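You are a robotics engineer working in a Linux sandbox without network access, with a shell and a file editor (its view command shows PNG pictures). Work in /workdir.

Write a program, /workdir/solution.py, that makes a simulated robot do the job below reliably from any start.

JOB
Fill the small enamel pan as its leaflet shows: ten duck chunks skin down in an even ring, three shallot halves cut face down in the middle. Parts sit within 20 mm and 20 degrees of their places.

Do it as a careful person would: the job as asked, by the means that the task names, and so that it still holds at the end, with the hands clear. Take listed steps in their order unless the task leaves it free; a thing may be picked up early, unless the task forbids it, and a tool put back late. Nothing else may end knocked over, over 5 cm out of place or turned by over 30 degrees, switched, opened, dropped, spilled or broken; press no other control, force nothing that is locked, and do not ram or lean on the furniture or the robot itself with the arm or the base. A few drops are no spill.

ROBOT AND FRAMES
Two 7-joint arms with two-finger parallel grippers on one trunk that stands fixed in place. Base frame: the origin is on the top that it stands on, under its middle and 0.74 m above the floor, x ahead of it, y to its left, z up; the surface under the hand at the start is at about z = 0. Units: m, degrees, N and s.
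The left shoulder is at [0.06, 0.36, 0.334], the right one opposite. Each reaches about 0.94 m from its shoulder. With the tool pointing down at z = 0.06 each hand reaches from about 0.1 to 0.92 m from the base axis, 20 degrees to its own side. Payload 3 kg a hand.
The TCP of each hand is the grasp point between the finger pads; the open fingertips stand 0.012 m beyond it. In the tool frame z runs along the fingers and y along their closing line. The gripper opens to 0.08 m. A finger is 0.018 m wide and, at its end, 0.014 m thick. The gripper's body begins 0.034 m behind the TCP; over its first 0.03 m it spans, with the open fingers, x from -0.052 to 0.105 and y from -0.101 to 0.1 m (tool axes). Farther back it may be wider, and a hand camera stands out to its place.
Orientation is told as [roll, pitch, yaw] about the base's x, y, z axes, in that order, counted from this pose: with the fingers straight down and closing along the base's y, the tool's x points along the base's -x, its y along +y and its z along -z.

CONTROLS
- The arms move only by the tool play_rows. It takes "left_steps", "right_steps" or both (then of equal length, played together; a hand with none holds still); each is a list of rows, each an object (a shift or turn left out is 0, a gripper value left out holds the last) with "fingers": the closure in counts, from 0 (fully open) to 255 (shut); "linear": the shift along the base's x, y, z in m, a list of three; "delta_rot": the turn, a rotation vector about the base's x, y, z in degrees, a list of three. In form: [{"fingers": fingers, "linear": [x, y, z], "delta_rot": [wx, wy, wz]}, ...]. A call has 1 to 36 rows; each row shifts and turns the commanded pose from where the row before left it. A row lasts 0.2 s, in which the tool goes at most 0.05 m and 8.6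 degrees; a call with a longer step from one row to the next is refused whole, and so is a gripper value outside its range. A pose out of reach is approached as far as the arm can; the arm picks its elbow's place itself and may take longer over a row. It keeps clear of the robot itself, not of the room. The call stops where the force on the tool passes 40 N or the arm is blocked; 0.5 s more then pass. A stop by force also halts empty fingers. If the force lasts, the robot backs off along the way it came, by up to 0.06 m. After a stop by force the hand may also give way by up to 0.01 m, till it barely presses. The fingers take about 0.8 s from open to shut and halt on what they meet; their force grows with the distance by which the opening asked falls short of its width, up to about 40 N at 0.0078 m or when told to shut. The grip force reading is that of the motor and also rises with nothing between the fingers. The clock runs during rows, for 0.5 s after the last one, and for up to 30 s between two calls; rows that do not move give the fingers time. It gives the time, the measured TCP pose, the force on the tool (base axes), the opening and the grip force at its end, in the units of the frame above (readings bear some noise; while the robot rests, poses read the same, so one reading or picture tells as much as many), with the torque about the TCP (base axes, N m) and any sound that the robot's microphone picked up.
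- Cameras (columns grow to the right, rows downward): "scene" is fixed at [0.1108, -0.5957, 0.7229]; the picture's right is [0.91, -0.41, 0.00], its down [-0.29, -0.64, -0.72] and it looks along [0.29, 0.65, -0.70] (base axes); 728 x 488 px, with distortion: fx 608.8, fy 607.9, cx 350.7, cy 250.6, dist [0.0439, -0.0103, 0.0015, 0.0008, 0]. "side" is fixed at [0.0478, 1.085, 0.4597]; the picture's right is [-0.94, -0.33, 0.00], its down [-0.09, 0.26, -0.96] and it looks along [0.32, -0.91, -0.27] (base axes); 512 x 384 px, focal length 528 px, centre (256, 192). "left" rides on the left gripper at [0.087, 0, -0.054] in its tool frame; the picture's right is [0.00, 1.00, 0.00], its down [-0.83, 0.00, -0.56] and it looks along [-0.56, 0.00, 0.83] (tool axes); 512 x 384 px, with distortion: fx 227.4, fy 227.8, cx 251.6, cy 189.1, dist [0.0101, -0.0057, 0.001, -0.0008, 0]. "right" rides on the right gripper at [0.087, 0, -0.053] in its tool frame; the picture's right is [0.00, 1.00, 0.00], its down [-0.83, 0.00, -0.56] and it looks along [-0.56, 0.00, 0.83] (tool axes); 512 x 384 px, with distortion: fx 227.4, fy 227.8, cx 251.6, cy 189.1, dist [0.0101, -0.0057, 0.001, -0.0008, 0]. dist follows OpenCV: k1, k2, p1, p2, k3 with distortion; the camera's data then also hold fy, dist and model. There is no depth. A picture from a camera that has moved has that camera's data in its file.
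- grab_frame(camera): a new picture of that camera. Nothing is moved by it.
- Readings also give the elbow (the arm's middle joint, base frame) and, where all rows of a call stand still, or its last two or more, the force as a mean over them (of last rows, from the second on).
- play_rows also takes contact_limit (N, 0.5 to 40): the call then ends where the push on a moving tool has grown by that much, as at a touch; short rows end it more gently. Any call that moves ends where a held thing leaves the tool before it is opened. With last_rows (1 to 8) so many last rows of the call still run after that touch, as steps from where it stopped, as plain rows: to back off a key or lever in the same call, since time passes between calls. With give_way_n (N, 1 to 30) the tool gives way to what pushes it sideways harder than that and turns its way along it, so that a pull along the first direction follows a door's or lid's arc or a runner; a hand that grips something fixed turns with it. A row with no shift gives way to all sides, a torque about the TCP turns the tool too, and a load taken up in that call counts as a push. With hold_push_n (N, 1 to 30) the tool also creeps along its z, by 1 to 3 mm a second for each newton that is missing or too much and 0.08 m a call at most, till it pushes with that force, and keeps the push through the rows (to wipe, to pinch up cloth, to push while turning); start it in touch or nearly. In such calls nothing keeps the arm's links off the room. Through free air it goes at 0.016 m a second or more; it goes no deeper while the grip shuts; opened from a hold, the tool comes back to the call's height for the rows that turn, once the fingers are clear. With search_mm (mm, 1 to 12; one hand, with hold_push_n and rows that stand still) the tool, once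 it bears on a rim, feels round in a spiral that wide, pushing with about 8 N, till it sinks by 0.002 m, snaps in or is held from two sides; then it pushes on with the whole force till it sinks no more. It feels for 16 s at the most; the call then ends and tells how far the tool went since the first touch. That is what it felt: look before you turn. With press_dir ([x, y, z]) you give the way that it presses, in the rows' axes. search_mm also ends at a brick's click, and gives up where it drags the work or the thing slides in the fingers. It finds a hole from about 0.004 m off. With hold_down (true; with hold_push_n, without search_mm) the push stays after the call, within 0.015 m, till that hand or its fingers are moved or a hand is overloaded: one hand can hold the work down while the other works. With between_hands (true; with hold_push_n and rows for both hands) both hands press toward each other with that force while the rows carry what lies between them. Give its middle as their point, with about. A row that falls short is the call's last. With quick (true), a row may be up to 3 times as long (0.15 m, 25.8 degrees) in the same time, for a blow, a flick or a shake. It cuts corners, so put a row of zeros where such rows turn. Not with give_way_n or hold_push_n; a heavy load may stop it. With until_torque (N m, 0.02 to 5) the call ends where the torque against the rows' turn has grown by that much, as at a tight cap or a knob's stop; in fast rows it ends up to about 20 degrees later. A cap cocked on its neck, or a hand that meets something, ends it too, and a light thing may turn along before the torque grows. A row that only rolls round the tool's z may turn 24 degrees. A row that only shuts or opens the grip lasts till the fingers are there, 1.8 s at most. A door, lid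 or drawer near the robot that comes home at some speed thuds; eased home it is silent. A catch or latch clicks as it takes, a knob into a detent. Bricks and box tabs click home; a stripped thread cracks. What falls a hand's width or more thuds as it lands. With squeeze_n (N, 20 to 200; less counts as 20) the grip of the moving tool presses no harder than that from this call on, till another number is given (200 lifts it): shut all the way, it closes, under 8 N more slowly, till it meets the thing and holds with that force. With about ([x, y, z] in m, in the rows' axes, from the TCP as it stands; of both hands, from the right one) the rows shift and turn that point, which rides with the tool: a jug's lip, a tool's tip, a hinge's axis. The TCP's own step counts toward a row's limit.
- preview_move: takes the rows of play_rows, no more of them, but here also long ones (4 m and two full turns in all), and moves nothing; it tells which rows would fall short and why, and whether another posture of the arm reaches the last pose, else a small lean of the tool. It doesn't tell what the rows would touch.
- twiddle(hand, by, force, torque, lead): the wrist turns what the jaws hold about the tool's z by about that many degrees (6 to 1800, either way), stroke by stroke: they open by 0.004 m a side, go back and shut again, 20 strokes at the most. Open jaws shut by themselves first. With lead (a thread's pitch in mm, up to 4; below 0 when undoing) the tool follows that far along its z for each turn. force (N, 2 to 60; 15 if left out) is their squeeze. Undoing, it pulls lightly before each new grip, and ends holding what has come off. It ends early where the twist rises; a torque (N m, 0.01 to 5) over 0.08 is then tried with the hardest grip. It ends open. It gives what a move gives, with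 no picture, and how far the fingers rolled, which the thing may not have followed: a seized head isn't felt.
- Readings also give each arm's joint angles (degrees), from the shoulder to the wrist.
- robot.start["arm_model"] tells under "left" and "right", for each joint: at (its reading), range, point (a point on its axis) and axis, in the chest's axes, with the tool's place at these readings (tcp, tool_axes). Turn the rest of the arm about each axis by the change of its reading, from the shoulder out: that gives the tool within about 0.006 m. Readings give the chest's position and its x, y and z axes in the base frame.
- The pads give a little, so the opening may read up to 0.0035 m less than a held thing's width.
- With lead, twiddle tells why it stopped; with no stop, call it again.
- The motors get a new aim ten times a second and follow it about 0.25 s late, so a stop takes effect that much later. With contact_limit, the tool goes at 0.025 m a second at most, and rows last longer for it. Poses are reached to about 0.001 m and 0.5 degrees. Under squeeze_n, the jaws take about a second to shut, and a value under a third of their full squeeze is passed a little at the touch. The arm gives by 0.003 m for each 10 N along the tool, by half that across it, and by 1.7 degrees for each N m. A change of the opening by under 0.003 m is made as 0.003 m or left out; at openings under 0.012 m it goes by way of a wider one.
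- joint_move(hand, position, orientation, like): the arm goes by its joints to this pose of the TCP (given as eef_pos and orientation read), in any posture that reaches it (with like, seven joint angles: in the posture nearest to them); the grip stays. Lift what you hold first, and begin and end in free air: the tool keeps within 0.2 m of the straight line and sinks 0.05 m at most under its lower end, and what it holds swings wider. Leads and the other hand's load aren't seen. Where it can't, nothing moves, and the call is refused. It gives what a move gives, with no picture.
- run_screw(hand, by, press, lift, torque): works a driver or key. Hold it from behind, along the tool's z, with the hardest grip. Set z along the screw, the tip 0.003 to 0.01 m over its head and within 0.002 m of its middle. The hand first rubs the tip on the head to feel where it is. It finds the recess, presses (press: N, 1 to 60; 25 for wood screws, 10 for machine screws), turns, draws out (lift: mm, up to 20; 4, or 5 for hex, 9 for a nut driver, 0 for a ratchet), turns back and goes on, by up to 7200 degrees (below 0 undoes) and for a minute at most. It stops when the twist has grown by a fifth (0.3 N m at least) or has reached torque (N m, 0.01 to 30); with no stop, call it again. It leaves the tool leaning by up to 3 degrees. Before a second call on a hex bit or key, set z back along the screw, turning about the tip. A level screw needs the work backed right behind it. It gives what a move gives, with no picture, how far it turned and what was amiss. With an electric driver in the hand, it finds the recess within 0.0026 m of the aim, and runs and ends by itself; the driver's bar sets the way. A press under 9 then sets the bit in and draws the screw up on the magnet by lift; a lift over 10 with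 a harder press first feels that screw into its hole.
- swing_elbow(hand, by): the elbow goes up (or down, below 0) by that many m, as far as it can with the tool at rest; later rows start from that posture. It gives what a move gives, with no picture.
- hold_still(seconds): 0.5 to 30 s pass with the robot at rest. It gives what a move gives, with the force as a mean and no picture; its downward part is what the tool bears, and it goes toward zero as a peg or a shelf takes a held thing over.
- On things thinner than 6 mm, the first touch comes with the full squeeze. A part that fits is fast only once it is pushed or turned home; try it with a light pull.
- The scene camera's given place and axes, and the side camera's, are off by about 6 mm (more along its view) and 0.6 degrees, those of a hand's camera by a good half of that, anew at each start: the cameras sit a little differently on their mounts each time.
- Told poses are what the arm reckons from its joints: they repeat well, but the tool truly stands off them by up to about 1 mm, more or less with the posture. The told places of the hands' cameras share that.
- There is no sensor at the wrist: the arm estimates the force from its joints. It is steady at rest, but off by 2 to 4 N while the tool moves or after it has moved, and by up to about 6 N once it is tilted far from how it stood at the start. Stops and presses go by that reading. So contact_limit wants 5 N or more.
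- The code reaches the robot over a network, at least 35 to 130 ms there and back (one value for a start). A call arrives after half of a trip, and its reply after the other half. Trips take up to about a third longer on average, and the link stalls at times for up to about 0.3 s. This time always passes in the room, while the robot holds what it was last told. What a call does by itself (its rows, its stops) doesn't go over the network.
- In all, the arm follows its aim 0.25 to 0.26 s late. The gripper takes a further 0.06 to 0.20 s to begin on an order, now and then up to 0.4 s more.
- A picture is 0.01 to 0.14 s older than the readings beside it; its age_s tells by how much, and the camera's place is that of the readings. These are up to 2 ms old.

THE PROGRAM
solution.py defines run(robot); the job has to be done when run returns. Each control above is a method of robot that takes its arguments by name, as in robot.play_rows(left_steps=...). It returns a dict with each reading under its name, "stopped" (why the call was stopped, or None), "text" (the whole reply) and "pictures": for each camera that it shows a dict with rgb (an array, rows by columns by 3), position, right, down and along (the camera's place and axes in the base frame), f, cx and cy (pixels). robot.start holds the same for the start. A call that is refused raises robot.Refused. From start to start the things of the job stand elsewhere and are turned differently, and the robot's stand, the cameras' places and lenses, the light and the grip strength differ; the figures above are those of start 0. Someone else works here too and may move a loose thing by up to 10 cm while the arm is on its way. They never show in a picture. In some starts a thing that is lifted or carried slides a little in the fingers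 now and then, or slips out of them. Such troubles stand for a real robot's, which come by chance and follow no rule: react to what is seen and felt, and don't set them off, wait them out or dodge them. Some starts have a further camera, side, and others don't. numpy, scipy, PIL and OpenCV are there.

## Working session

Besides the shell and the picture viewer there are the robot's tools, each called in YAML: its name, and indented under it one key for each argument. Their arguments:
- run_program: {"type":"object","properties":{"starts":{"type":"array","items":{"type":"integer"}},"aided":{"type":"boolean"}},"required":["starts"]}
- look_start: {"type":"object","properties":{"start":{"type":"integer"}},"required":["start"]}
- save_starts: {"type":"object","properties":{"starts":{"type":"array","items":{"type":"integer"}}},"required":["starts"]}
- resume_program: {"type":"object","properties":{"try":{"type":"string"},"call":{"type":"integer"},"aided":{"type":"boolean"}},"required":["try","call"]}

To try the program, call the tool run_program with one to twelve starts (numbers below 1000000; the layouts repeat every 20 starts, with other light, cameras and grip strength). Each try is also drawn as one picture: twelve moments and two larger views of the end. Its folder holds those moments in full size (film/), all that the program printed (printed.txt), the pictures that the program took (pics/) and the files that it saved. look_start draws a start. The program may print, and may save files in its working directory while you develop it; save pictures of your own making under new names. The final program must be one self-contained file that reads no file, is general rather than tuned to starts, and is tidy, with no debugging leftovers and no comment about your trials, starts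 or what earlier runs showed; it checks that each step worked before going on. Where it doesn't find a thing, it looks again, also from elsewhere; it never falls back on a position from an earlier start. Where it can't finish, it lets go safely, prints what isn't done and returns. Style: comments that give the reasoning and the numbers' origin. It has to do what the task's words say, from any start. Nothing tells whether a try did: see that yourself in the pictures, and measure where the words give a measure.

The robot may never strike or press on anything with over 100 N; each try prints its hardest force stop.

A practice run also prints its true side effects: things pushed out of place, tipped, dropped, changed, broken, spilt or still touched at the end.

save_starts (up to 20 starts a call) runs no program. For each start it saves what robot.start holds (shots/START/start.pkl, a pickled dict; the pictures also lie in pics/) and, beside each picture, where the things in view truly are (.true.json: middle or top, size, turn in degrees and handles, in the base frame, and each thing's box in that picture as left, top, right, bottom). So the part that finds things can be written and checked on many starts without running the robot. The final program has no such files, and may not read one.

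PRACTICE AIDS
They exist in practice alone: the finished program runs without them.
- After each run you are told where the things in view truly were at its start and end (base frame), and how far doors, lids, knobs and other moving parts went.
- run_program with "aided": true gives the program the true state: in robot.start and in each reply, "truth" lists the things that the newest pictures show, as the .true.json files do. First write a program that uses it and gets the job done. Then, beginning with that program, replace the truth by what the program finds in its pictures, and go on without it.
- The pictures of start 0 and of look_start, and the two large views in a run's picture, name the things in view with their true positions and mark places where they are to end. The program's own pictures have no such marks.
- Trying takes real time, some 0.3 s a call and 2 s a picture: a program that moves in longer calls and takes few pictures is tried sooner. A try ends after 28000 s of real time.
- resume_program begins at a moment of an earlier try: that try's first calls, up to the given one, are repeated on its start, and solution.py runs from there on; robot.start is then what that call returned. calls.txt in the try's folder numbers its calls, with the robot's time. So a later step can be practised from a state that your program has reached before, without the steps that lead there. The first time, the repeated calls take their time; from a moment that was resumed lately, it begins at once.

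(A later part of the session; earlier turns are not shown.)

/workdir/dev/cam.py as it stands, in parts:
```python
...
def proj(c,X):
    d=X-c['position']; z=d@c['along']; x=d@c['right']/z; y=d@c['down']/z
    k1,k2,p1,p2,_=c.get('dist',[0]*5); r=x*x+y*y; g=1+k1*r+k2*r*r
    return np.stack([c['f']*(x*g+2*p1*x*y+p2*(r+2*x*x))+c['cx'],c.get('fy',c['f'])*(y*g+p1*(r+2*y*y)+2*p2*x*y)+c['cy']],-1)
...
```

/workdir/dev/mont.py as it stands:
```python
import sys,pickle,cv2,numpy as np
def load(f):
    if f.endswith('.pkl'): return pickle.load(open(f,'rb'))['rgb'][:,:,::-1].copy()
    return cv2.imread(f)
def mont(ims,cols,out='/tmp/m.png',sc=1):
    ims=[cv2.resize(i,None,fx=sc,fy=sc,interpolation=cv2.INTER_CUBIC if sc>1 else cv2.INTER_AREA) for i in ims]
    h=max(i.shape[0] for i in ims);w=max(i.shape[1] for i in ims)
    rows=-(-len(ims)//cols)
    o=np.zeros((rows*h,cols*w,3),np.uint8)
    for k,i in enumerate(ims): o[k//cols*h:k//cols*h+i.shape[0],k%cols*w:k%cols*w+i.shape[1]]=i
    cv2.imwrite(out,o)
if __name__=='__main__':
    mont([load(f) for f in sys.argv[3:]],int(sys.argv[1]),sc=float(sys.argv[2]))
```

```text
truly, at the start (base frame, m): small enamel pan middle [0.344, -0.051, 0.022], turned -88.0 degrees; smoked duck chunk middle [0.241, 0.171, 0.022], turned 101.0 degrees; smoked duck chunk middle [0.28, 0.12, 0.022], turned -79.0 degrees; smoked duck chunk middle [0.315, 0.174, 0.022], turned 93.0 degrees; smoked duck chunk middle [0.354, 0.123, 0.022], turned 86.0 degrees; smoked duck chunk middle [0.389, 0.177, 0.022], turned -100.0 degrees; smoked duck chunk middle [0.428, 0.126, 0.022], turned 89.0 degrees; smoked duck chunk middle [0.249, -0.276, 0.022], turned 87.0 degrees; smoked duck chunk middle [0.286, -0.224, 0.022], turned -103.0 degrees;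 smoked duck chunk middle [0.323, -0.276, 0.022], turned 77.0 degrees; smoked duck chunk middle [0.36, -0.224, 0.022], turned 104.0 degrees; halved shallot middle [0.397, -0.276, 0.02], turned 90.0 degrees; halved shallot middle [0.434, -0.224, 0.02], turned 140.0 degrees; halved shallot middle [0.447, -0.335, 0.01], turned -60.0 degrees; duck pan leaflet middle [0.629, -0.038, 0.133], turned -89.0 degrees; press barrel middle [0.435, -0.41, 0.038], turned -90.0 degrees
truly, at the end (base frame, m): small enamel pan middle [0.344, -0.051, 0.022], turned -88.0 degrees; smoked duck chunk middle [0.241, 0.171, 0.022], turned 101.0 degrees; smoked duck chunk middle [0.28, 0.12, 0.022], turned -79.0 degrees; smoked duck chunk middle [0.315, 0.174, 0.022], turned 93.0 degrees; smoked duck chunk middle [0.354, 0.123, 0.022], turned 86.0 degrees; smoked duck chunk middle [0.389, 0.177, 0.022], turned -100.0 degrees; smoked duck chunk middle [0.428, 0.126, 0.022], turned 89.0 degrees; smoked duck chunk middle [0.249, -0.276, 0.022], turned 87.0 degrees; smoked duck chunk middle [0.286, -0.224, 0.022], turned -103.0 degrees; smoked duck chunk middle [0.323, -0.276, 0.022], turned 77.0 degrees; smoked duck chunk middle [0.36, -0.224, 0.022], turned 104.0 degrees; halved shallot middle [0.397, -0.276, 0.02], turned 90.0 degrees; halved shallot middle [0.434, -0.224, 0.02], turned 140.0 degrees; halved shallot middle [0.447, -0.335, 0.01], turned -60.0 degrees; lid thermometer middle [0.231, 0.531, 0.033], turned -90.0 degrees; vent cap middle [0.231, 0.491, 0.049], turned 90.0 degrees
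799 [52.0, 48.1, 22.8, 66.4, -25.5, 98.1, -14.8] None
left -> [ 0.27 -0.15  0.24] -150 25 | [0.2693, -0.1502, 0.2403] [0.2, 24.7, -150.1] [-2.3, -1.0, 0.3] 0.0799 [40.5, 12.6, 35.3, 119.0, -35.5, 62.7, -54.5] None
left -> [ 0.286 -0.224  0.12 ] -150 10 | [0.2856, -0.2249, 0.1199] [-0.3, 9.9, -150.1] [0.5, -2.8, 2.6] 0.0799 [41.4, 35.8, 32.3, 106.3, -37.2, 50.8, -55.1] None
left -> [ 0.36  -0.224  0.12 ] -70 20 | [0.36, -0.2231, 0.1196] [0.3, 20.3, -69.8] [-1.3, -0.7, 1.9] 0.0799 [49.1, 47.3, 19.6, 79.3, -16.5, 76.6, 2.3] None
left -> [ 0.434 -0.224  0.12 ] 0 0 | [0.4342, -0.2242, 0.1197] [0.0, -0.2, 0.4] [-1.0, 0.2, 1.9] 0.0799 [51.6, 40.1, 6.9, 92.4, -6.2, 47.8, 61.4] None
left -> [0.36 0.58 0.42] 30 0 | [0.3596, 0.5799, 0.4195] [0.0, -0.2, 30.2] [-0.1, -0.7, 0.3] 0.0799 [4.4, -41.4, -31.5, 137.7, -20.6, 79.7, 13.7] None
right -> [ 0.42 -0.15  0.25] 0 34 | [0.4196, -0.1499, 0.2497] [-0.1, 33.8, -0.1] [0.6, 1.4, -1.2] 0.0799 [9.8, 2.3, 14.5, 126.9, 12.8, 82.4, 19.2] None
right -> [ 0.3  -0.    0.24] 0 34 | [0.3002, 0.0001, 0.2403] [-0.2, 33.8, -0.3] [0.9, 1.2, -2.3] 0.0799 [21.1, 1.1, 25.5, 131.0, 24.3, 74.1, 34.7] None
right -> [0.44 0.05 0.22] 0 20 | [0.4408, 0.05, 0.22] [0.2, 20.4, 0.4] [-1.1, 0.9, 1.2] 0.0799 [22.5, 18.6, 22.0, 110.9, 7.9, 66.6, 39.9] None
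right -> [0.33 0.2  0.22] 0 34 | [0.3293, 0.1996, 0.2204] [-0.4, 33.7, -0.4] [-0.4, 1.9, -0.5] 0.0799 [33.4, 33.2, 28.0, 93.2, 14.1, 75.3, 54.2] None
right -> [0.45 0.22 0.22] 20 15 | [0.4503, 0.2202, 0.2198] [0.4, 15.1, 20.4] [0.4, 1.5, 0.3] 0.0799 [38.6, 43.8, 22.5, 71.6, -6.2, 79.2, 38.4] None
right -> [0.36 0.22 0.2 ] 90 30 | [0.3606, 0.2201, 0.1994] [-0.1, 30.0, 89.9] [0.4, 0.7, 0.5] 0.0799 [49.6, 48.8, 26.7, 66.8, -28.4, 98.2, -13.3] None
right -> [0.27 0.15 0.24] 150 25 | [0.2697, 0.1493, 0.2395] [-0.1, 25.0, 149.8] [-0.8, -0.5, -1.6] 0.0799 [35.9, 13.7, 40.4, 118.7, -37.1, 63.9, -53.2] None
right -> [0.28 0.12 0.12] 150 10 | [0.2795, 0.1207, 0.1204] [0.1, 9.9, 150.2] [-1.4, 1.3, -0.6] 0.0799 [27.6, 22.8, 39.1, 128.7, -38.4, 40.9, -54.5] None
right -> [0.354 0.123 0.12 ] 70 20 | [0.3544, 0.1224, 0.1199] [-0.1, 20.0, 69.8] [0.1, 2.0, -0.8] 0.0799 [35.9, 32.8, 26.2, 106.4, -18.8, 65.3, 2.2] None
right -> [0.428 0.126 0.12 ] 0 0 | [0.4289, 0.127, 0.121] [0.1, 0.0, -0.3] [-2.1, 1.1, 1.0] 0.0799 [40.1, 28.1, 13.1, 113.8, -9.6, 39.0, 59.5] None
right -> [ 0.36 -0.58  0.42] -30 0 | [0.3589, -0.5792, 0.4197] [0.0, 0.2, -30.3] [-0.5, 1.8, -1.3] 0.0799 [-3.5, -38.6, -25.8, 137.9, -16.1, 78.4, 9.4] None

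start 16: the program ran to its end; ended at 69 s after 49 calls; force stops 0; side effects: none; picture: runs/006_start16/film.png
truly, at the start (base frame, m): small enamel pan middle [0.36, 0.1, 0.022], turned -90.0 degrees; smoked duck chunk middle [0.235, 0.318, 0.022], turned 102.0 degrees; smoked duck chunk middle [0.276, 0.269, 0.022], turned -78.0 degrees; smoked duck chunk middle [0.309, 0.323, 0.022], turned 94.0 degrees; smoked duck chunk middle [0.349, 0.274, 0.022], turned 88.0 degrees; smoked duck chunk middle [0.383, 0.328, 0.022], turned -99.0 degrees; smoked duck chunk middle [0.423, 0.278, 0.022], turned 91.0 degrees; smoked duck chunk middle [0.235, -0.125, 0.022], turned 85.0 degrees; smoked duck chunk middle [0.275, -0.074, 0.022], turned -105.0 degrees; smoked duck chunk middle [0.309, -0.128, 0.022], turned 75.0 degrees; smoked duck chunk middle [0.349, -0.077, 0.022], turned 102.0 degrees; halved shallot middle [0.383, -0.131, 0.02], turned 88.0 degrees; halved shallot middle [0.441, -0.077, 0.02], turned -95.0 degrees; halved shallot middle [0.524, -0.146, 0.01], turned 180.0 degrees; duck pan leaflet middle [0.63, 0.101, 0.133], turned -88.0 degrees; pasta press leaflet middle [0.619, -0.39, 0.133], turned -90.0 degrees
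truly, at the end (base frame, m): small enamel pan middle [0.36, 0.1, 0.022], turned -90.0 degrees; smoked duck chunk middle [0.235, 0.318, 0.022], turned 102.0 degrees; smoked duck chunk middle [0.276, 0.269, 0.022], turned -78.0 degrees; smoked duck chunk middle [0.309, 0.323, 0.022], turned 94.0 degrees; smoked duck chunk middle [0.349, 0.274, 0.022], turned 88.0 degrees; smoked duck chunk middle [0.383, 0.328, 0.022], turned -99.0 degrees; smoked duck chunk middle [0.423, 0.278, 0.022], turned 91.0 degrees; smoked duck chunk middle [0.235, -0.125, 0.022], turned 85.0 degrees; smoked duck chunk middle [0.275, -0.074, 0.022], turned -105.0 degrees; smoked duck chunk middle [0.309, -0.128, 0.022], turned 75.0 degrees; smoked duck chunk middle [0.349, -0.077, 0.022], turned 102.0 degrees; halved shallot middle [0.383, -0.131, 0.02], turned 88.0 degrees; halved shallot middle [0.441, -0.077, 0.02], turned -95.0 degrees; halved shallot middle [0.524, -0.146, 0.01], turned 180.0 degrees; vent cap middle [0.231, 0.641, 0.049], turned 90.0 degrees; drip guard middle [0.397, 0.612, 0.019], turned -90.0 degrees
 30.0, -89.8] [-1.7, -1.8, 1.7] 0.08 [49.9, 48.8, 26.5, 66.5, -28.0, 98.5, -13.3] None
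left -> [ 0.27 -0.15  0.24] -150 25 | [0.2709, -0.1495, 0.2404] [0.1, 25.0, -150.1] [-0.1, -0.8, 0.4] 0.08 [36.1, 13.5, 40.0, 118.8, -37.0, 63.8, -53.7] None
left -> [ 0.275 -0.074  0.12 ] -150 10 | [0.2742, -0.0742, 0.1197] [-0.1, 10.1, -150.0] [-1.6, -1.7, -0.6] 0.08 [25.0, 15.8, 38.9, 137.9, -35.7, 35.7, -56.7] None
left -> [ 0.349 -0.077  0.12 ] -70 20 | [0.349, -0.0778, 0.12] [-0.3, 19.9, -69.9] [-1.0, 0.0, 1.0] 0.08 [32.0, 26.8, 26.9, 116.2, -17.7, 61.0, 0.1] None
left -> [ 0.441 -0.077  0.12 ] 0 0 | [0.4416, -0.077, 0.1203] [0.3, 0.0, 0.2] [-1.0, -1.5, -1.2] 0.08 [35.5, 24.1, 13.4, 120.6, -9.5, 36.4, 55.5] None
left -> [0.36 0.58 0.42] 30 0 | [0.3602, 0.5801, 0.4203] [-0.3, 0.1, 30.1] [0.6, -2.4, 1.6] 0.08 [-4.4, -38.1, -25.3, 137.6, -15.3, 78.2, 8.6] None
right -> [ 0.42 -0.15  0.25] 0 34 | [0.4197, -0.1497, 0.2487] [0.1, 34.2, -0.2] [-0.2, -0.1, 2.4] 0.08 [18.6, 2.5, 5.5, 126.8, 13.3, 82.6, 18.9] None
right -> [ 0.3  -0.    0.24] 0 34 | [0.3, -0.0006, 0.2409] [-0.3, 33.7, -0.4] [-1.6, 0.5, 1.3] 0.08 [29.6, 0.9, 17.0, 131.1, 24.5, 74.2, 34.7] None
right -> [0.44 0.05 0.22] 0 20 | [0.441, 0.0501, 0.2197] [-0.2, 20.2, 0.2] [1.1, -0.5, 0.5] 0.08 [29.8, 18.0, 14.3, 110.7, 10.1, 67.0, 38.5] None
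right -> [0.33 0.2  0.22] 0 34 | [0.3292, 0.1997, 0.2197] [0.2, 34.0, -0.2] [1.3, -2.1, 1.7] 0.08 [40.3, 31.5, 19.2, 93.3, 19.4, 76.0, 50.8] None
right -> [0.45 0.22 0.22] 20 15 | [0.4504, 0.2202, 0.22] [0.0, 15.2, 20.3] [0.0, 0.1, 0.4] 0.08 [43.9, 42.8, 14.7, 71.2, -1.1, 79.4, 35.9] None
right -> [0.36 0.22 0.2 ] 90 30 | [0.3601, 0.2202, 0.2001] [-0.3, 29.7, 89.9] [1.8, -1.0, 0.5] 0.08 [53.5, 47.0, 20.2, 67.7, -24.1, 96.4, -15.1] None
right -> [0.27 0.15 0.24] 150 25 | [0.2699, 0.1499, 0.2394] [0.3, 25.2, 150.0] [1.2, 0.3, -1.6] 0.08 [43.8, 12.6, 32.1, 118.6, -35.0, 63.2, -54.7] None
right -> [0.276 0.269 0.12 ] 150 10 | [0.2755, 0.2691, 0.1199] [0.1, 9.8, 149.9] [1.1, -0.2, 0.3] 0.08 [47.6, 41.0, 29.8, 96.5, -36.0, 54.6, -55.2] None
right -> [0.349 0.274 0.12 ] 70 20 | [0.35, 0.2733, 0.1207] [0.0, 20.2, 70.3] [0.3, 0.4, 1.3] 0.08 [55.5, 56.4, 17.4, 62.0, -15.4, 84.0, 2.1] None
right -> [0.423 0.278 0.12 ] 0 0 | [0.4221, 0.2786, 0.1205] [-0.2, -0.2, -0.2] [0.5, 0.4, -0.5] 0.08 [56.5, 47.4, 5.4, 79.0, -5.3, 53.9, 63.5] None
right -> [ 0.36 -0.58  0.42] -30 0 | [0.3594, -0.5789, 0.4197] [0.0, -0.1, -30.3] [-0.3, 1.4, 0.9] 0.08 [5.9, -42.0, -32.5, 137.6, -21.4, 80.3, 14.6] None

start 18: the program ran to its end; ended at 68 s after 49 calls; force stops 0; side effects: none; picture: runs/006_start18/film.png
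truly, at the start (base frame, m): small enamel pan middle [0.252, 0.011, 0.022], turned -90.0 degrees; smoked duck chunk middle [0.199, 0.226, 0.022], turned 99.0 degrees; smoked duck chunk middle [0.236, 0.174, 0.022], turned -81.0 degrees; smoked duck chunk middle [0.273, 0.226, 0.022], turned 90.0 degrees; smoked duck chunk middle [0.31, 0.174, 0.022], turned 84.0 degrees; smoked duck chunk middle [0.347, 0.226, 0.022], turned -102.0 degrees; smoked duck chunk middle [0.384, 0.174, 0.022], turned 87.0 degrees; smoked duck chunk middle [0.188, -0.247, 0.022], turned 93.0 degrees; smoked duck chunk middle [0.22, -0.192, 0.022], turned -98.0 degrees; smoked duck chunk middle [0.262, -0.241, 0.022], turned 83.0 degrees; smoked duck chunk middle [0.294, -0.185, 0.022], turned 109.0 degrees; halved shallot middle [0.335, -0.234, 0.02], turned 95.0 degrees; halved shallot middle [0.367, -0.179, 0.02], turned 145.0 degrees; halved shallot middle [0.409, -0.227, 0.02], turned -165.0 degrees; press barrel middle [0.385, -0.36, 0.038], turned -90.0 degrees; duck pan leaflet middle [0.578, 0.039, 0.133], turned -90.0 degrees
truly, at the end (base frame, m): small enamel pan middle [0.252, 0.011, 0.022], turned -90.0 degrees; smoked duck chunk middle [0.199, 0.226, 0.022], turned 99.0 degrees; smoked duck chunk middle [0.236, 0.174, 0.022], turned -81.0 degrees; smoked duck chunk middle [0.273, 0.226, 0.022], turned 90.0 degrees; smoked duck chunk middle [0.31, 0.174, 0.022], turned 84.0 degrees; smoked duck chunk middle [0.347, 0.226, 0.022], turned -102.0 degrees; smoked duck chunk middle [0.384, 0.174, 0.022], turned 87.0 degrees; smoked duck chunk middle [0.188, -0.247, 0.022], turned 93.0 degrees; smoked duck chunk middle [0.22, -0.192, 0.022], turned -98.0 degrees; smoked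 duck chunk middle [0.262, -0.241, 0.022], turned 83.0 degrees; smoked duck chunk middle [0.294, -0.185, 0.022], turned 109.0 degrees; halved shallot middle [0.335, -0.234, 0.02], turned 95.0 degrees; halved shallot middle [0.367, -0.179, 0.02], turned 145.0 degrees; halved shallot middle [0.409, -0.227, 0.02], turned -165.0 degrees; duck smoker leaflet middle [0.579, 0.6, 0.133], turned -90.0 degrees; drip guard middle [0.347, 0.512, 0.019], turned -90.0 degrees
] [2.0, 0.8, -0.3] 0.08 [50.4, 47.9, 25.2, 67.6, -27.2, 97.4, -13.8] None
left -> [ 0.27 -0.15  0.24] -150 25 | [0.2709, -0.1492, 0.2396] [0.0, 24.8, -149.8] [2.5, 1.4, -1.0] 0.08 [37.7, 13.3, 38.2, 118.8, -36.3, 63.5, -53.8] None
left -> [ 0.22  -0.192  0.12 ] -150 10 | [0.22, -0.1927, 0.1205] [-0.1, 10.3, -149.7] [0.1, 1.0, 1.3] 0.08 [40.4, 29.7, 36.7, 117.4, -38.2, 47.7, -47.4] None
left -> [ 0.294 -0.185  0.12 ] -70 20 | [0.293, -0.1851, 0.1202] [0.1, 19.9, -70.1] [-0.7, -0.5, -0.7] 0.08 [45.7, 36.9, 24.8, 99.1, -16.5, 68.1, 7.5] None
left -> [ 0.367 -0.179  0.12 ] 0 0 | [0.3679, -0.1792, 0.12] [-0.2, 0.0, 0.0] [-0.4, -0.3, 0.4] 0.08 [49.6, 29.4, 11.1, 111.6, -8.4, 39.6, 65.7] None
left -> [0.36 0.58 0.42] 30 0 | [0.3595, 0.5803, 0.419] [0.2, 0.0, 30.1] [1.8, -1.7, -0.4] 0.08 [0.8, -39.9, -29.0, 137.8, -18.7, 79.0, 11.6] None
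right -> [ 0.42 -0.15  0.25] 0 34 | [0.4213, -0.1499, 0.2504] [-0.1, 34.0, 0.0] [-1.0, -1.4, 0.9] 0.08 [12.9, 2.6, 11.2, 126.5, 12.8, 82.8, 19.0] None
right -> [ 0.3  -0.    0.24] 0 34 | [0.2994, 0.0002, 0.2398] [0.0, 34.0, -0.1] [0.2, -1.4, 0.4] 0.08 [24.1, 1.1, 22.5, 131.1, 24.6, 74.1, 34.3] None
right -> [0.44 0.05 0.22] 0 20 | [0.4406, 0.0493, 0.2189] [0.3, 20.2, 0.4] [-0.6, -1.5, -1.3] 0.08 [25.0, 18.2, 19.3, 111.3, 8.9, 66.3, 39.2] None
right -> [0.33 0.2  0.22] 0 34 | [0.3299, 0.1998, 0.2205] [-0.3, 34.0, -0.5] [-1.2, -1.2, -0.6] 0.08 [35.2, 32.9, 25.6, 92.9, 15.6, 75.8, 53.3] None
right -> [0.45 0.22 0.22] 20 15 | [0.4495, 0.2199, 0.2202] [0.1, 15.0, 20.1] [-2.1, -1.6, 0.2] 0.08 [40.0, 43.1, 20.4, 72.0, -4.9, 78.9, 38.0] None
right -> [0.36 0.22 0.2 ] 90 30 | [0.3601, 0.2204, 0.2007] [0.2, 30.0, 90.1] [-0.1, -2.8, 1.4] 0.08 [50.6, 48.5, 25.1, 66.5, -27.1, 98.2, -13.9] None
right -> [0.27 0.15 0.24] 150 25 | [0.27, 0.1491, 0.2397] [-0.2, 25.1, 149.9] [-0.5, -1.7, -0.6] 0.08 [38.0, 13.2, 38.2, 118.9, -36.6, 63.4, -53.6] None
right -> [0.236 0.174 0.12 ] 150 10 | [0.2361, 0.1753, 0.1206] [0.0, 9.8, 149.8] [0.1, -1.8, -0.6] 0.08 [37.8, 27.5, 36.4, 120.7, -37.4, 45.2, -49.8] None
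right -> [0.31  0.174 0.12 ] 70 20 | [0.3098, 0.1737, 0.1197] [-0.2, 20.1, 70.1] [-0.4, -2.6, 0.1] 0.08 [44.4, 36.3, 24.1, 99.9, -16.6, 67.9, 5.8] None
right -> [0.384 0.174 0.12 ] 0 0 | [0.3828, 0.1735, 0.1199] [0.4, -0.2, 0.2] [-1.1, -1.9, -0.5] 0.08 [48.6, 29.6, 10.6, 111.2, -8.1, 39.4, 63.9] None
right -> [ 0.36 -0.58  0.42] -30 0 | [0.3596, -0.5802, 0.4203] [0.1, 0.2, -29.8] [-0.2, 0.2, 1.7] 0.08 [2.2, -40.2, -30.1, 137.4, -19.1, 79.6, 11.8] None
```

```bash
cd /workdir; python3 dev/mont.py 4 0.9 $(for s in 0 1 4 8 10 16; do echo runs/006_start$s/{l4,rc1}.pkl; done) runs/006_start{2,11,12,18}/lc0.pkl
```

```text
(no output)
```

View /tmp/m.png

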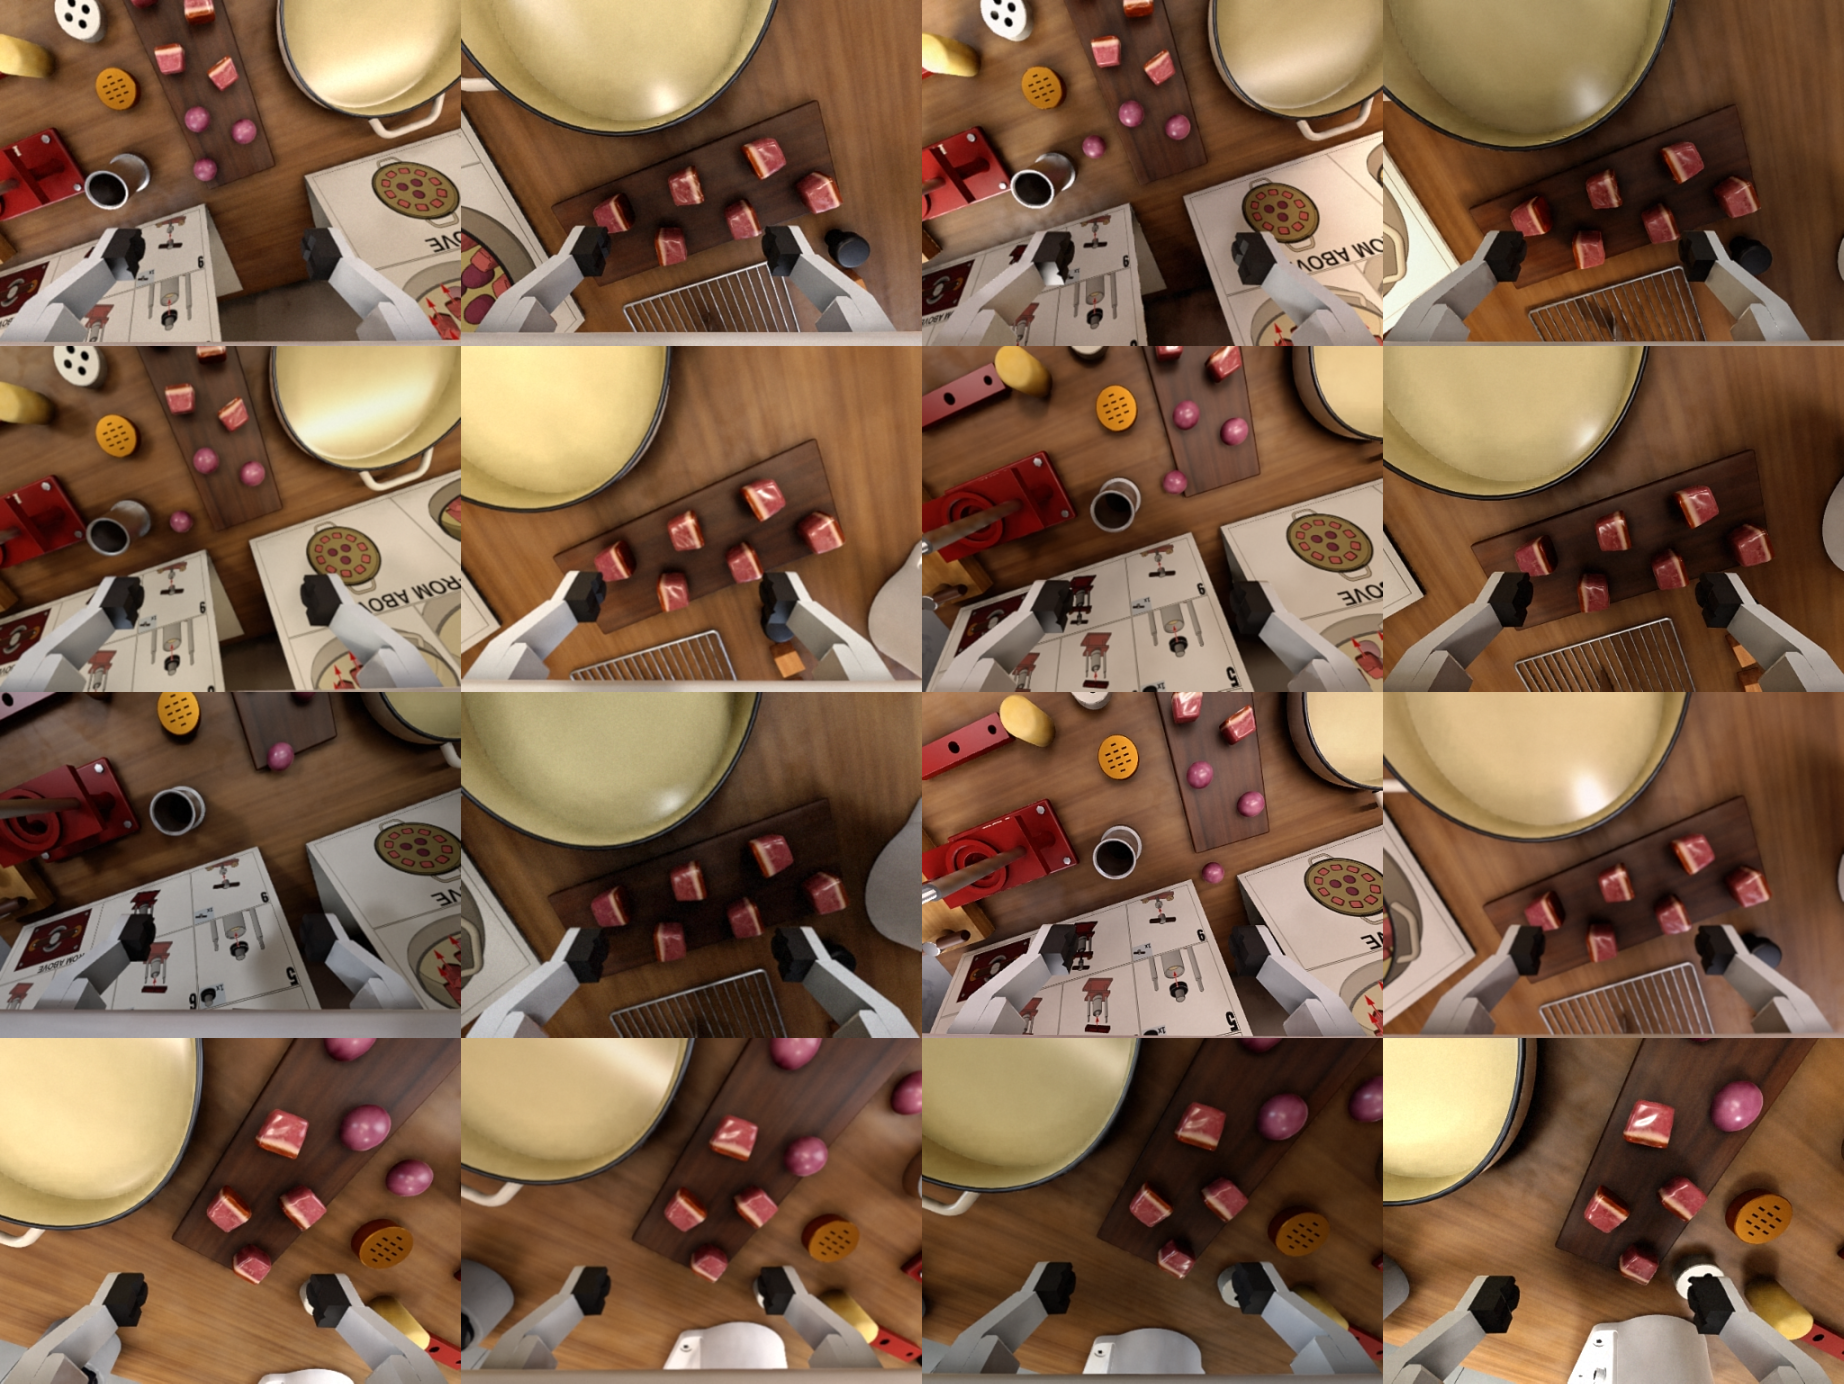

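```bash
cd /workdir; mkdir -p src; cat > src/a_head.py <<'E'
"""Fill the enamel pan as its leaflet shows: three shallot halves, then ten duck chunks."""
import itertools
from dataclasses import dataclass

import cv2
import numpy as np
from scipy import ndimage
from scipy.optimize import least_squares, linear_sum_assignment, minimize
from scipy.spatial import ConvexHull
from scipy.spatial.transform import Rotation

UP = np.array([0.0, 0.0, 1.0])
TOOL_DOWN = np.diag([-1.0, 1.0, -1.0])


def turn(rotvec):
    return Rotation.from_rotvec(rotvec).as_matrix()


def turn_z(degrees):
    c, s = np.cos(np.radians(degrees)), np.sin(np.radians(degrees))
    return np.array([[c, -s, 0], [s, c, 0], [0, 0, 1.0]])


def turn_y(degrees):
    c, s = np.cos(np.radians(degrees)), np.sin(np.radians(degrees))
    return np.array([[c, 0, s], [0, 1.0, 0], [-s, 0, c]])


def heading(degrees):
    return turn_z(degrees)[:, 0]


def bearing(v):
    return np.degrees(np.arctan2(v[1], v[0]))


def wrap(degrees, period=360):
    return (degrees + period / 2) % period - period / 2
E
cat > src/b_view.py <<'E'


class View:
    """One picture of a hand camera, with the geometry to go between pixels and the base frame."""

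    def __init__(self, picture, opening, mount=np.zeros(6)):
        self.rgb = np.ascontiguousarray(picture["rgb"])
        self.told_place = np.array(picture["position"], float)
        self.told_axes = np.column_stack([picture[k] for k in ("right", "down", "along")])
        self.focal = np.array([picture["f"], picture.get("fy", picture["f"])])
        self.middle = np.array([picture["cx"], picture["cy"]])
        self.dist = np.array(picture.get("dist", np.zeros(5)), float)
        self.remount(mount)
        self.open = self.unblocked(opening)

    def remount(self, mount):
        """mount: the camera's true shift (m) and turn (rad) from its told pose, in its own axes."""
        self.place = self.told_place + self.told_axes @ mount[:3]
        self.axes = self.told_axes @ turn(mount[3:])

    def pixels(self, local):
        depth = np.maximum(local[..., 2], 1e-3)
        x, y = np.clip(local[..., 0] / depth, -2, 2), np.clip(local[..., 1] / depth, -2, 2)
        k1, k2, p1, p2, _ = self.dist
        r2 = np.minimum(x * x + y * y, 2.5)
        gain = 1 + k1 * r2 + k2 * r2 * r2
        bent = np.stack([x * gain + 2 * p1 * x * y + p2 * (r2 + 2 * x * x),
                         y * gain + p1 * (r2 + 2 * y * y) + 2 * p2 * x * y], -1)
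        return bent * self.focal + self.middle

    def project(self, points):
        return self.pixels((points - self.place) @ self.axes)

    def local_rays(self, pixels):
        matrix = np.array([[self.focal[0], 0, self.middle[0]], [0, self.focal[1], self.middle[1]], [0, 0, 1]])
        flat = cv2.undistortPoints(np.asarray(pixels, float).reshape(-1, 1, 2), matrix, self.dist)[:, 0]
        rays = np.column_stack([flat, np.ones(len(flat))])
        return rays / np.linalg.norm(rays, axis=1, keepdims=True)

    def on_plane(self, pixels, z):
        rays = self.local_rays(pixels) @ self.axes.T
        return self.place + rays * ((z - self.place[2]) / np.minimum(rays[:, 2:], -1e-3))

    def unblocked(self, opening):
        """1 where the camera sees past its own fingers and palm, with room for the mount's error."""
        mask = np.ones(self.rgb.shape[:2], np.uint8)
        camera = np.array([0.087, 0, -0.054])
        axes = np.array([[0, 1, 0], [-0.829, 0, -0.559], [-0.559, 0, 0.829]]).T
        for low, high in finger_boxes(opening) + [((-0.02, -0.1, -0.06), (0.02, 0.1, -0.034))]:
            corners = np.array(list(itertools.product(*zip(np.subtract(low, 0.004), np.add(high, 0.004)))))
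            outline = self.pixels((corners - camera) @ axes).astype(np.int32)
            cv2.fillConvexPoly(mask, cv2.convexHull(outline), 0)
        return mask

    def sample(self, image, points):
        """The image's values at a grid of base points (rows, columns, 3); 0 outside the picture."""
        where = self.project(points).astype(np.float32)
        return cv2.remap(image, where, None, cv2.INTER_LINEAR)


def finger_boxes(opening):
    """Both fingers as boxes in the tool frame: the tip with its pad, the slant, the wide root."""
    boxes = []
    for inner, outer, top, bottom, half in ((0, 0.0145, -0.004, 0.012, 0.009),
                                            (0.006, 0.020, -0.013, -0.004, 0.010),
                                            (0.009, 0.026, -0.034, -0.013, 0.0105)):
        for side in (1, -1):
            a, b = sorted((side * (opening / 2 + inner), side * (opening / 2 + outer)))
            boxes.append(((-half, a, top), (half, b, bottom)))
    return boxes


def plane_grid(low, high, step, z):
    x, y = np.meshgrid(np.arange(low[0], high[0], step), np.arange(low[1], high[1], step), indexing="ij")
    return np.stack([x, y, np.full_like(x, z)], -1)


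def calibrate(views):
    """The mount of one camera, such that the rays to what two pictures share meet in space."""
    low, high, step = np.array([0.05, -0.5]), np.array([0.7, 0.5]), 0.001
    grid = plane_grid(low, high, step, 0.01)
    sift, found = cv2.SIFT_create(1500, contrastThreshold=0.015), []
    for view in views:
        # Laid flat on the top, all pictures show a feature at one size and turn.
        flat = view.sample(cv2.cvtColor(view.rgb, cv2.COLOR_RGB2GRAY), grid)
        mask = cv2.erode(view.sample(view.open, grid), np.ones((9, 9), np.uint8))
        keys, marks = sift.detectAndCompute(flat, mask)
        spots = np.array([k.pt[::-1] for k in keys]).reshape(-1, 2) * step + low
        pixels = view.project(np.column_stack([spots, np.full(len(spots), 0.01)]))
        found.append((spots, marks, view.local_rays(pixels)))
    pairs = []
    for i, j in itertools.combinations(range(len(views)), 2):
        (spots_i, marks_i, rays_i), (spots_j, marks_j, rays_j) = found[i], found[j]
        kept = [(a.queryIdx, a.trainIdx) for a, b in cv2.BFMatcher().knnMatch(marks_i, marks_j, k=2)
                if a.distance < 0.75 * b.distance
                and np.linalg.norm(spots_i[a.queryIdx] - spots_j[a.trainIdx]) < 0.06]
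        if kept:
            a, b = np.array(kept).T
            pairs.append((views[i], rays_i[a], views[j], rays_j[b]))

    def misses(scaled):
        for view in views:
            view.remount(scaled * MOUNT_SPREAD)
        gaps = [scaled]
        for one, rays_one, two, rays_two in pairs:
            across = np.cross(rays_one @ one.axes.T, rays_two @ two.axes.T)
            gaps.append(across @ (two.place - one.place) / np.linalg.norm(across, axis=1) / 0.0007)
        return np.concatenate(gaps)

    fit = least_squares(misses, np.zeros(6), loss="soft_l1")
    fit = least_squares(misses, fit.x, loss="cauchy")
    agreeing = int(np.sum(np.abs(misses(fit.x)[6:]) < 2))
    return fit.x * MOUNT_SPREAD, agreeing


MOUNT_SPREAD = np.array([0.003] * 3 + [0.006] * 3)
E
cat > dev/data.py <<'E'
import sys,pickle,glob,os,time,numpy as np,cv2
sys.path.insert(0,'/workdir/dev')
from mont import mont
import types
S=types.ModuleType('S'); sys.modules['S']=S
src=''.join(open(f).read() for f in sorted(glob.glob('/workdir/src/*.py')))
open('/tmp/S_all.py','w').write(src)
exec(compile(src,'/tmp/S_all.py','exec'),S.__dict__)
def L(f): return pickle.load(open(f,'rb'))
STARTS=[0,1,2,4,8,10,11,12,16,18]
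def views(s,cal=True,close=False):
    d=f'/workdir/runs/006_start{s}'
    out={}
    for h in 'lr':
        vs=[S.View(L(f'{d}/{h}{i}.pkl'),0.08) for i in range(7)]
        if cal:
            f=f'/tmp/mount_{s}{h}.npy'
            if not os.path.exists(f): np.save(f,S.calibrate(vs)[0])
            m=np.load(f)
            if close: vs=[S.View(L(f),0.08) for f in sorted(glob.glob(f'{d}/{h}c*.pkl'))]
            for v in vs: v.remount(m)
        out[h]=vs
    return out
def truth(s):
    import json
    th={}
    for f in glob.glob(f'/workdir/shots/{s%20}/pics/*.true.json'):
        for t in json.load(open(f))['things']: th[(t['name'],tuple(t['centre']))]=t
    return list(th.values())
E
cat > /tmp/a.py <<'E'
import sys; sys.path.insert(0,'dev')
from data import *
for s in STARTS:
    V=views(s,False)
    for h in 'lr':
        t=time.time(); m,n=S.calibrate(V[h]); m2,n2=S.calibrate([V[h][i] for i in (0,2,4,5,6)])
        print(s,h,n,(m[:3]*1000).round(1),np.degrees(m[3:]).round(2),round(time.time()-t,1),'|',n2,((m2-m)[:3]*1000).round(1),np.degrees((m2-m)[3:]).round(2))
E
python3 /tmp/a.py
```

```text
0 l 497 [ 2.4  2.6 -0.7] [0.08 0.09 0.05] 2.0 | 253 [0.5 1.2 1.2] [ 0.2   0.02 -0.21]
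0 r 377 [ 0.8  1.9 -7.4] [-0.21 -0.18  0.11] 2.0 | 241 [-0.4  0.1  0.5] [ 0.08  0.06 -0.05]
1 l 528 [-3.1  0.5 -0.2] [-0.17  0.43 -0.28] 1.8 | 314 [-0.3  0.2 -0.7] [0.   0.04 0.02]
1 r 468 [ 3.7  0.7 -3.4] [ 0.07  0.14 -0.15] 1.8 | 331 [-0.  -0.4  0.6] [-0.05  0.    0.04]
2 l 532 [-0.1 -1.   3.6] [-0.36  0.03 -0.49] 1.8 | 370 [0.4 0.1 0.6] [ 0.05 -0.03 -0.03]
2 r 451 [ 3.7  0.9 -2.7] [-0.06 -0.34  0.02] 1.9 | 315 [-0.8 -0.2  3.5] [0.07 0.   0.21]
4 l 470 [ 2.1  1.1 -0.8] [-0.35  0.42  0.67] 1.8 | 244 [ 0.5  1.1 -2. ] [ 0.16 -0.12  0.13]
4 r 326 [ 2.4  2.2 -3.9] [-0.3   0.01 -0.14] 1.9 | 214 [0.3 0.2 3.3] [ 0.11 -0.11  0.12]
8 l 593 [-1.1 -0.6  0.8] [-0.12 -0.13 -0.2 ] 1.8 | 367 [-0.4 -0.4  1. ] [-0.04  0.04  0.05]
8 r 384 [-1.8  5.1  5.3] [ 0.17 -0.02 -0.29] 1.9 | 198 [ 0.3 -0.7  1.1] [-0.12 -0.07 -0.01]
10 l 560 [-0.4  1.5 -8.9] [-0.38 -0.02 -0.05] 1.8 | 360 [0.4 0.2 3.5] [ 0.15  0.04 -0.22]
10 r 546 [-0.4 -0.9  4. ] [-0.41 -0.1   0.25] 2.0 | 375 [-0.2  0.   0.2] [0.03 0.01 0.03]
11 l 485 [ 1.7  0.9 -9.4] [ 0.1   0.42 -0.18] 1.7 | 263 [-0.   0.1 -3.8] [-0.08 -0.07  0.19]
11 r 360 [-3.7  1.3  3.5] [-0.02 -0.05 -0.14] 2.0 | 206 [-12.5  -6.3 -34.2] [-2.32  2.88 -2.02]
12 l 436 [-1.8  3.9  0.6] [-0.21 -0.14 -0.13] 1.7 | 215 [ 0.1 -0.6  1. ] [-0.07  0.05 -0.09]
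12 r 340 [1.7 0.3 5.9] [ 0.31  0.13 -0.4 ] 1.8 | 244 [-3.4  5.1  6.4] [1.08 0.45 0.37]
16 l 528 [-2.8  0.2 -2.1] [ 0.19 -0.13 -0.27] 1.8 | 359 [-0.1  0.2 -5.6] [-0.12 -0.11  0.29]
16 r 426 [-6.6 -1.8 -6.7] [-0.01  0.3   0.05] 1.7 | 303 [ 0.1 -0.6  2.5] [-0.01  0.01 -0.02]
18 l 482 [ 3.2 -0.   5.1] [-0.05 -0.13 -0.36] 1.8 | 269 [ 0.2 -0.   3.6] [ 0.1   0.06 -0.22]
18 r 370 [-1.4  4.6 -5.6] [-0.03  0.17  0.22] 1.7 | 249 [-0.5  0.1  2.6] [0.14 0.04 0.06]
```

```bash
cd /workdir; cat > /tmp/a.py <<'E'
import sys; sys.path.insert(0,'dev')
from data import *
ims=[]
def ortho(v,c,yaw,z,half=0.025,res=0.0002):
    g=np.arange(-half,half,res); R=S.turn_z(yaw)
    X=np.array([c[0],c[1],z])+g[None,:,None]*R[:,0]-g[:,None,None]*R[:,1]
    im=cv2.remap(v.rgb,v.project(X).astype(np.float32),None,cv2.INTER_CUBIC)[...,::-1].copy()
    return im
for s in (0,1,18):
    V=views(s,True,True)
    for t in truth(s):
        if 'chunk' not in t['name']: continue
        c=np.array(t['centre']); vs=V['l']+V['r']
        v=min(vs,key=lambda v:np.linalg.norm(v.place[:2]-c[:2]))
        if np.linalg.norm(v.place[:2]-c[:2])<0.075:
            im=ortho(v,c,t['yaw'],0.034); cv2.rectangle(im,(45,60),(205,190),(0,255,0),1); ims.append(im)
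for f,c,yaw in (('o1',(0.135,0.1),-90),('p1',(0.135,0.1),-90),('o0',(0.14,0.051),-90)):
    v=S.View(L(f'runs/005_start0/{f}.pkl'),0.046,np.load('/tmp/mount_0l.npy'))
    im=ortho(v,c,yaw,0.026); cv2.rectangle(im,(45,65),(205,185),(0,255,0),1); ims.append(im)
v=views(0)['l'][1]
for a in (0,90,180,270):
    im=ortho(v,np.array([0.357,0.002,0])+0.119*S.heading(a+2),a+2,0.043,0.05,0.0004); cv2.line(im,(125,0),(125,250),(0,255,0)); ims.append(im)
mont(ims,7)
E
python3 /tmp/a.py
```

```text
(no output)
```

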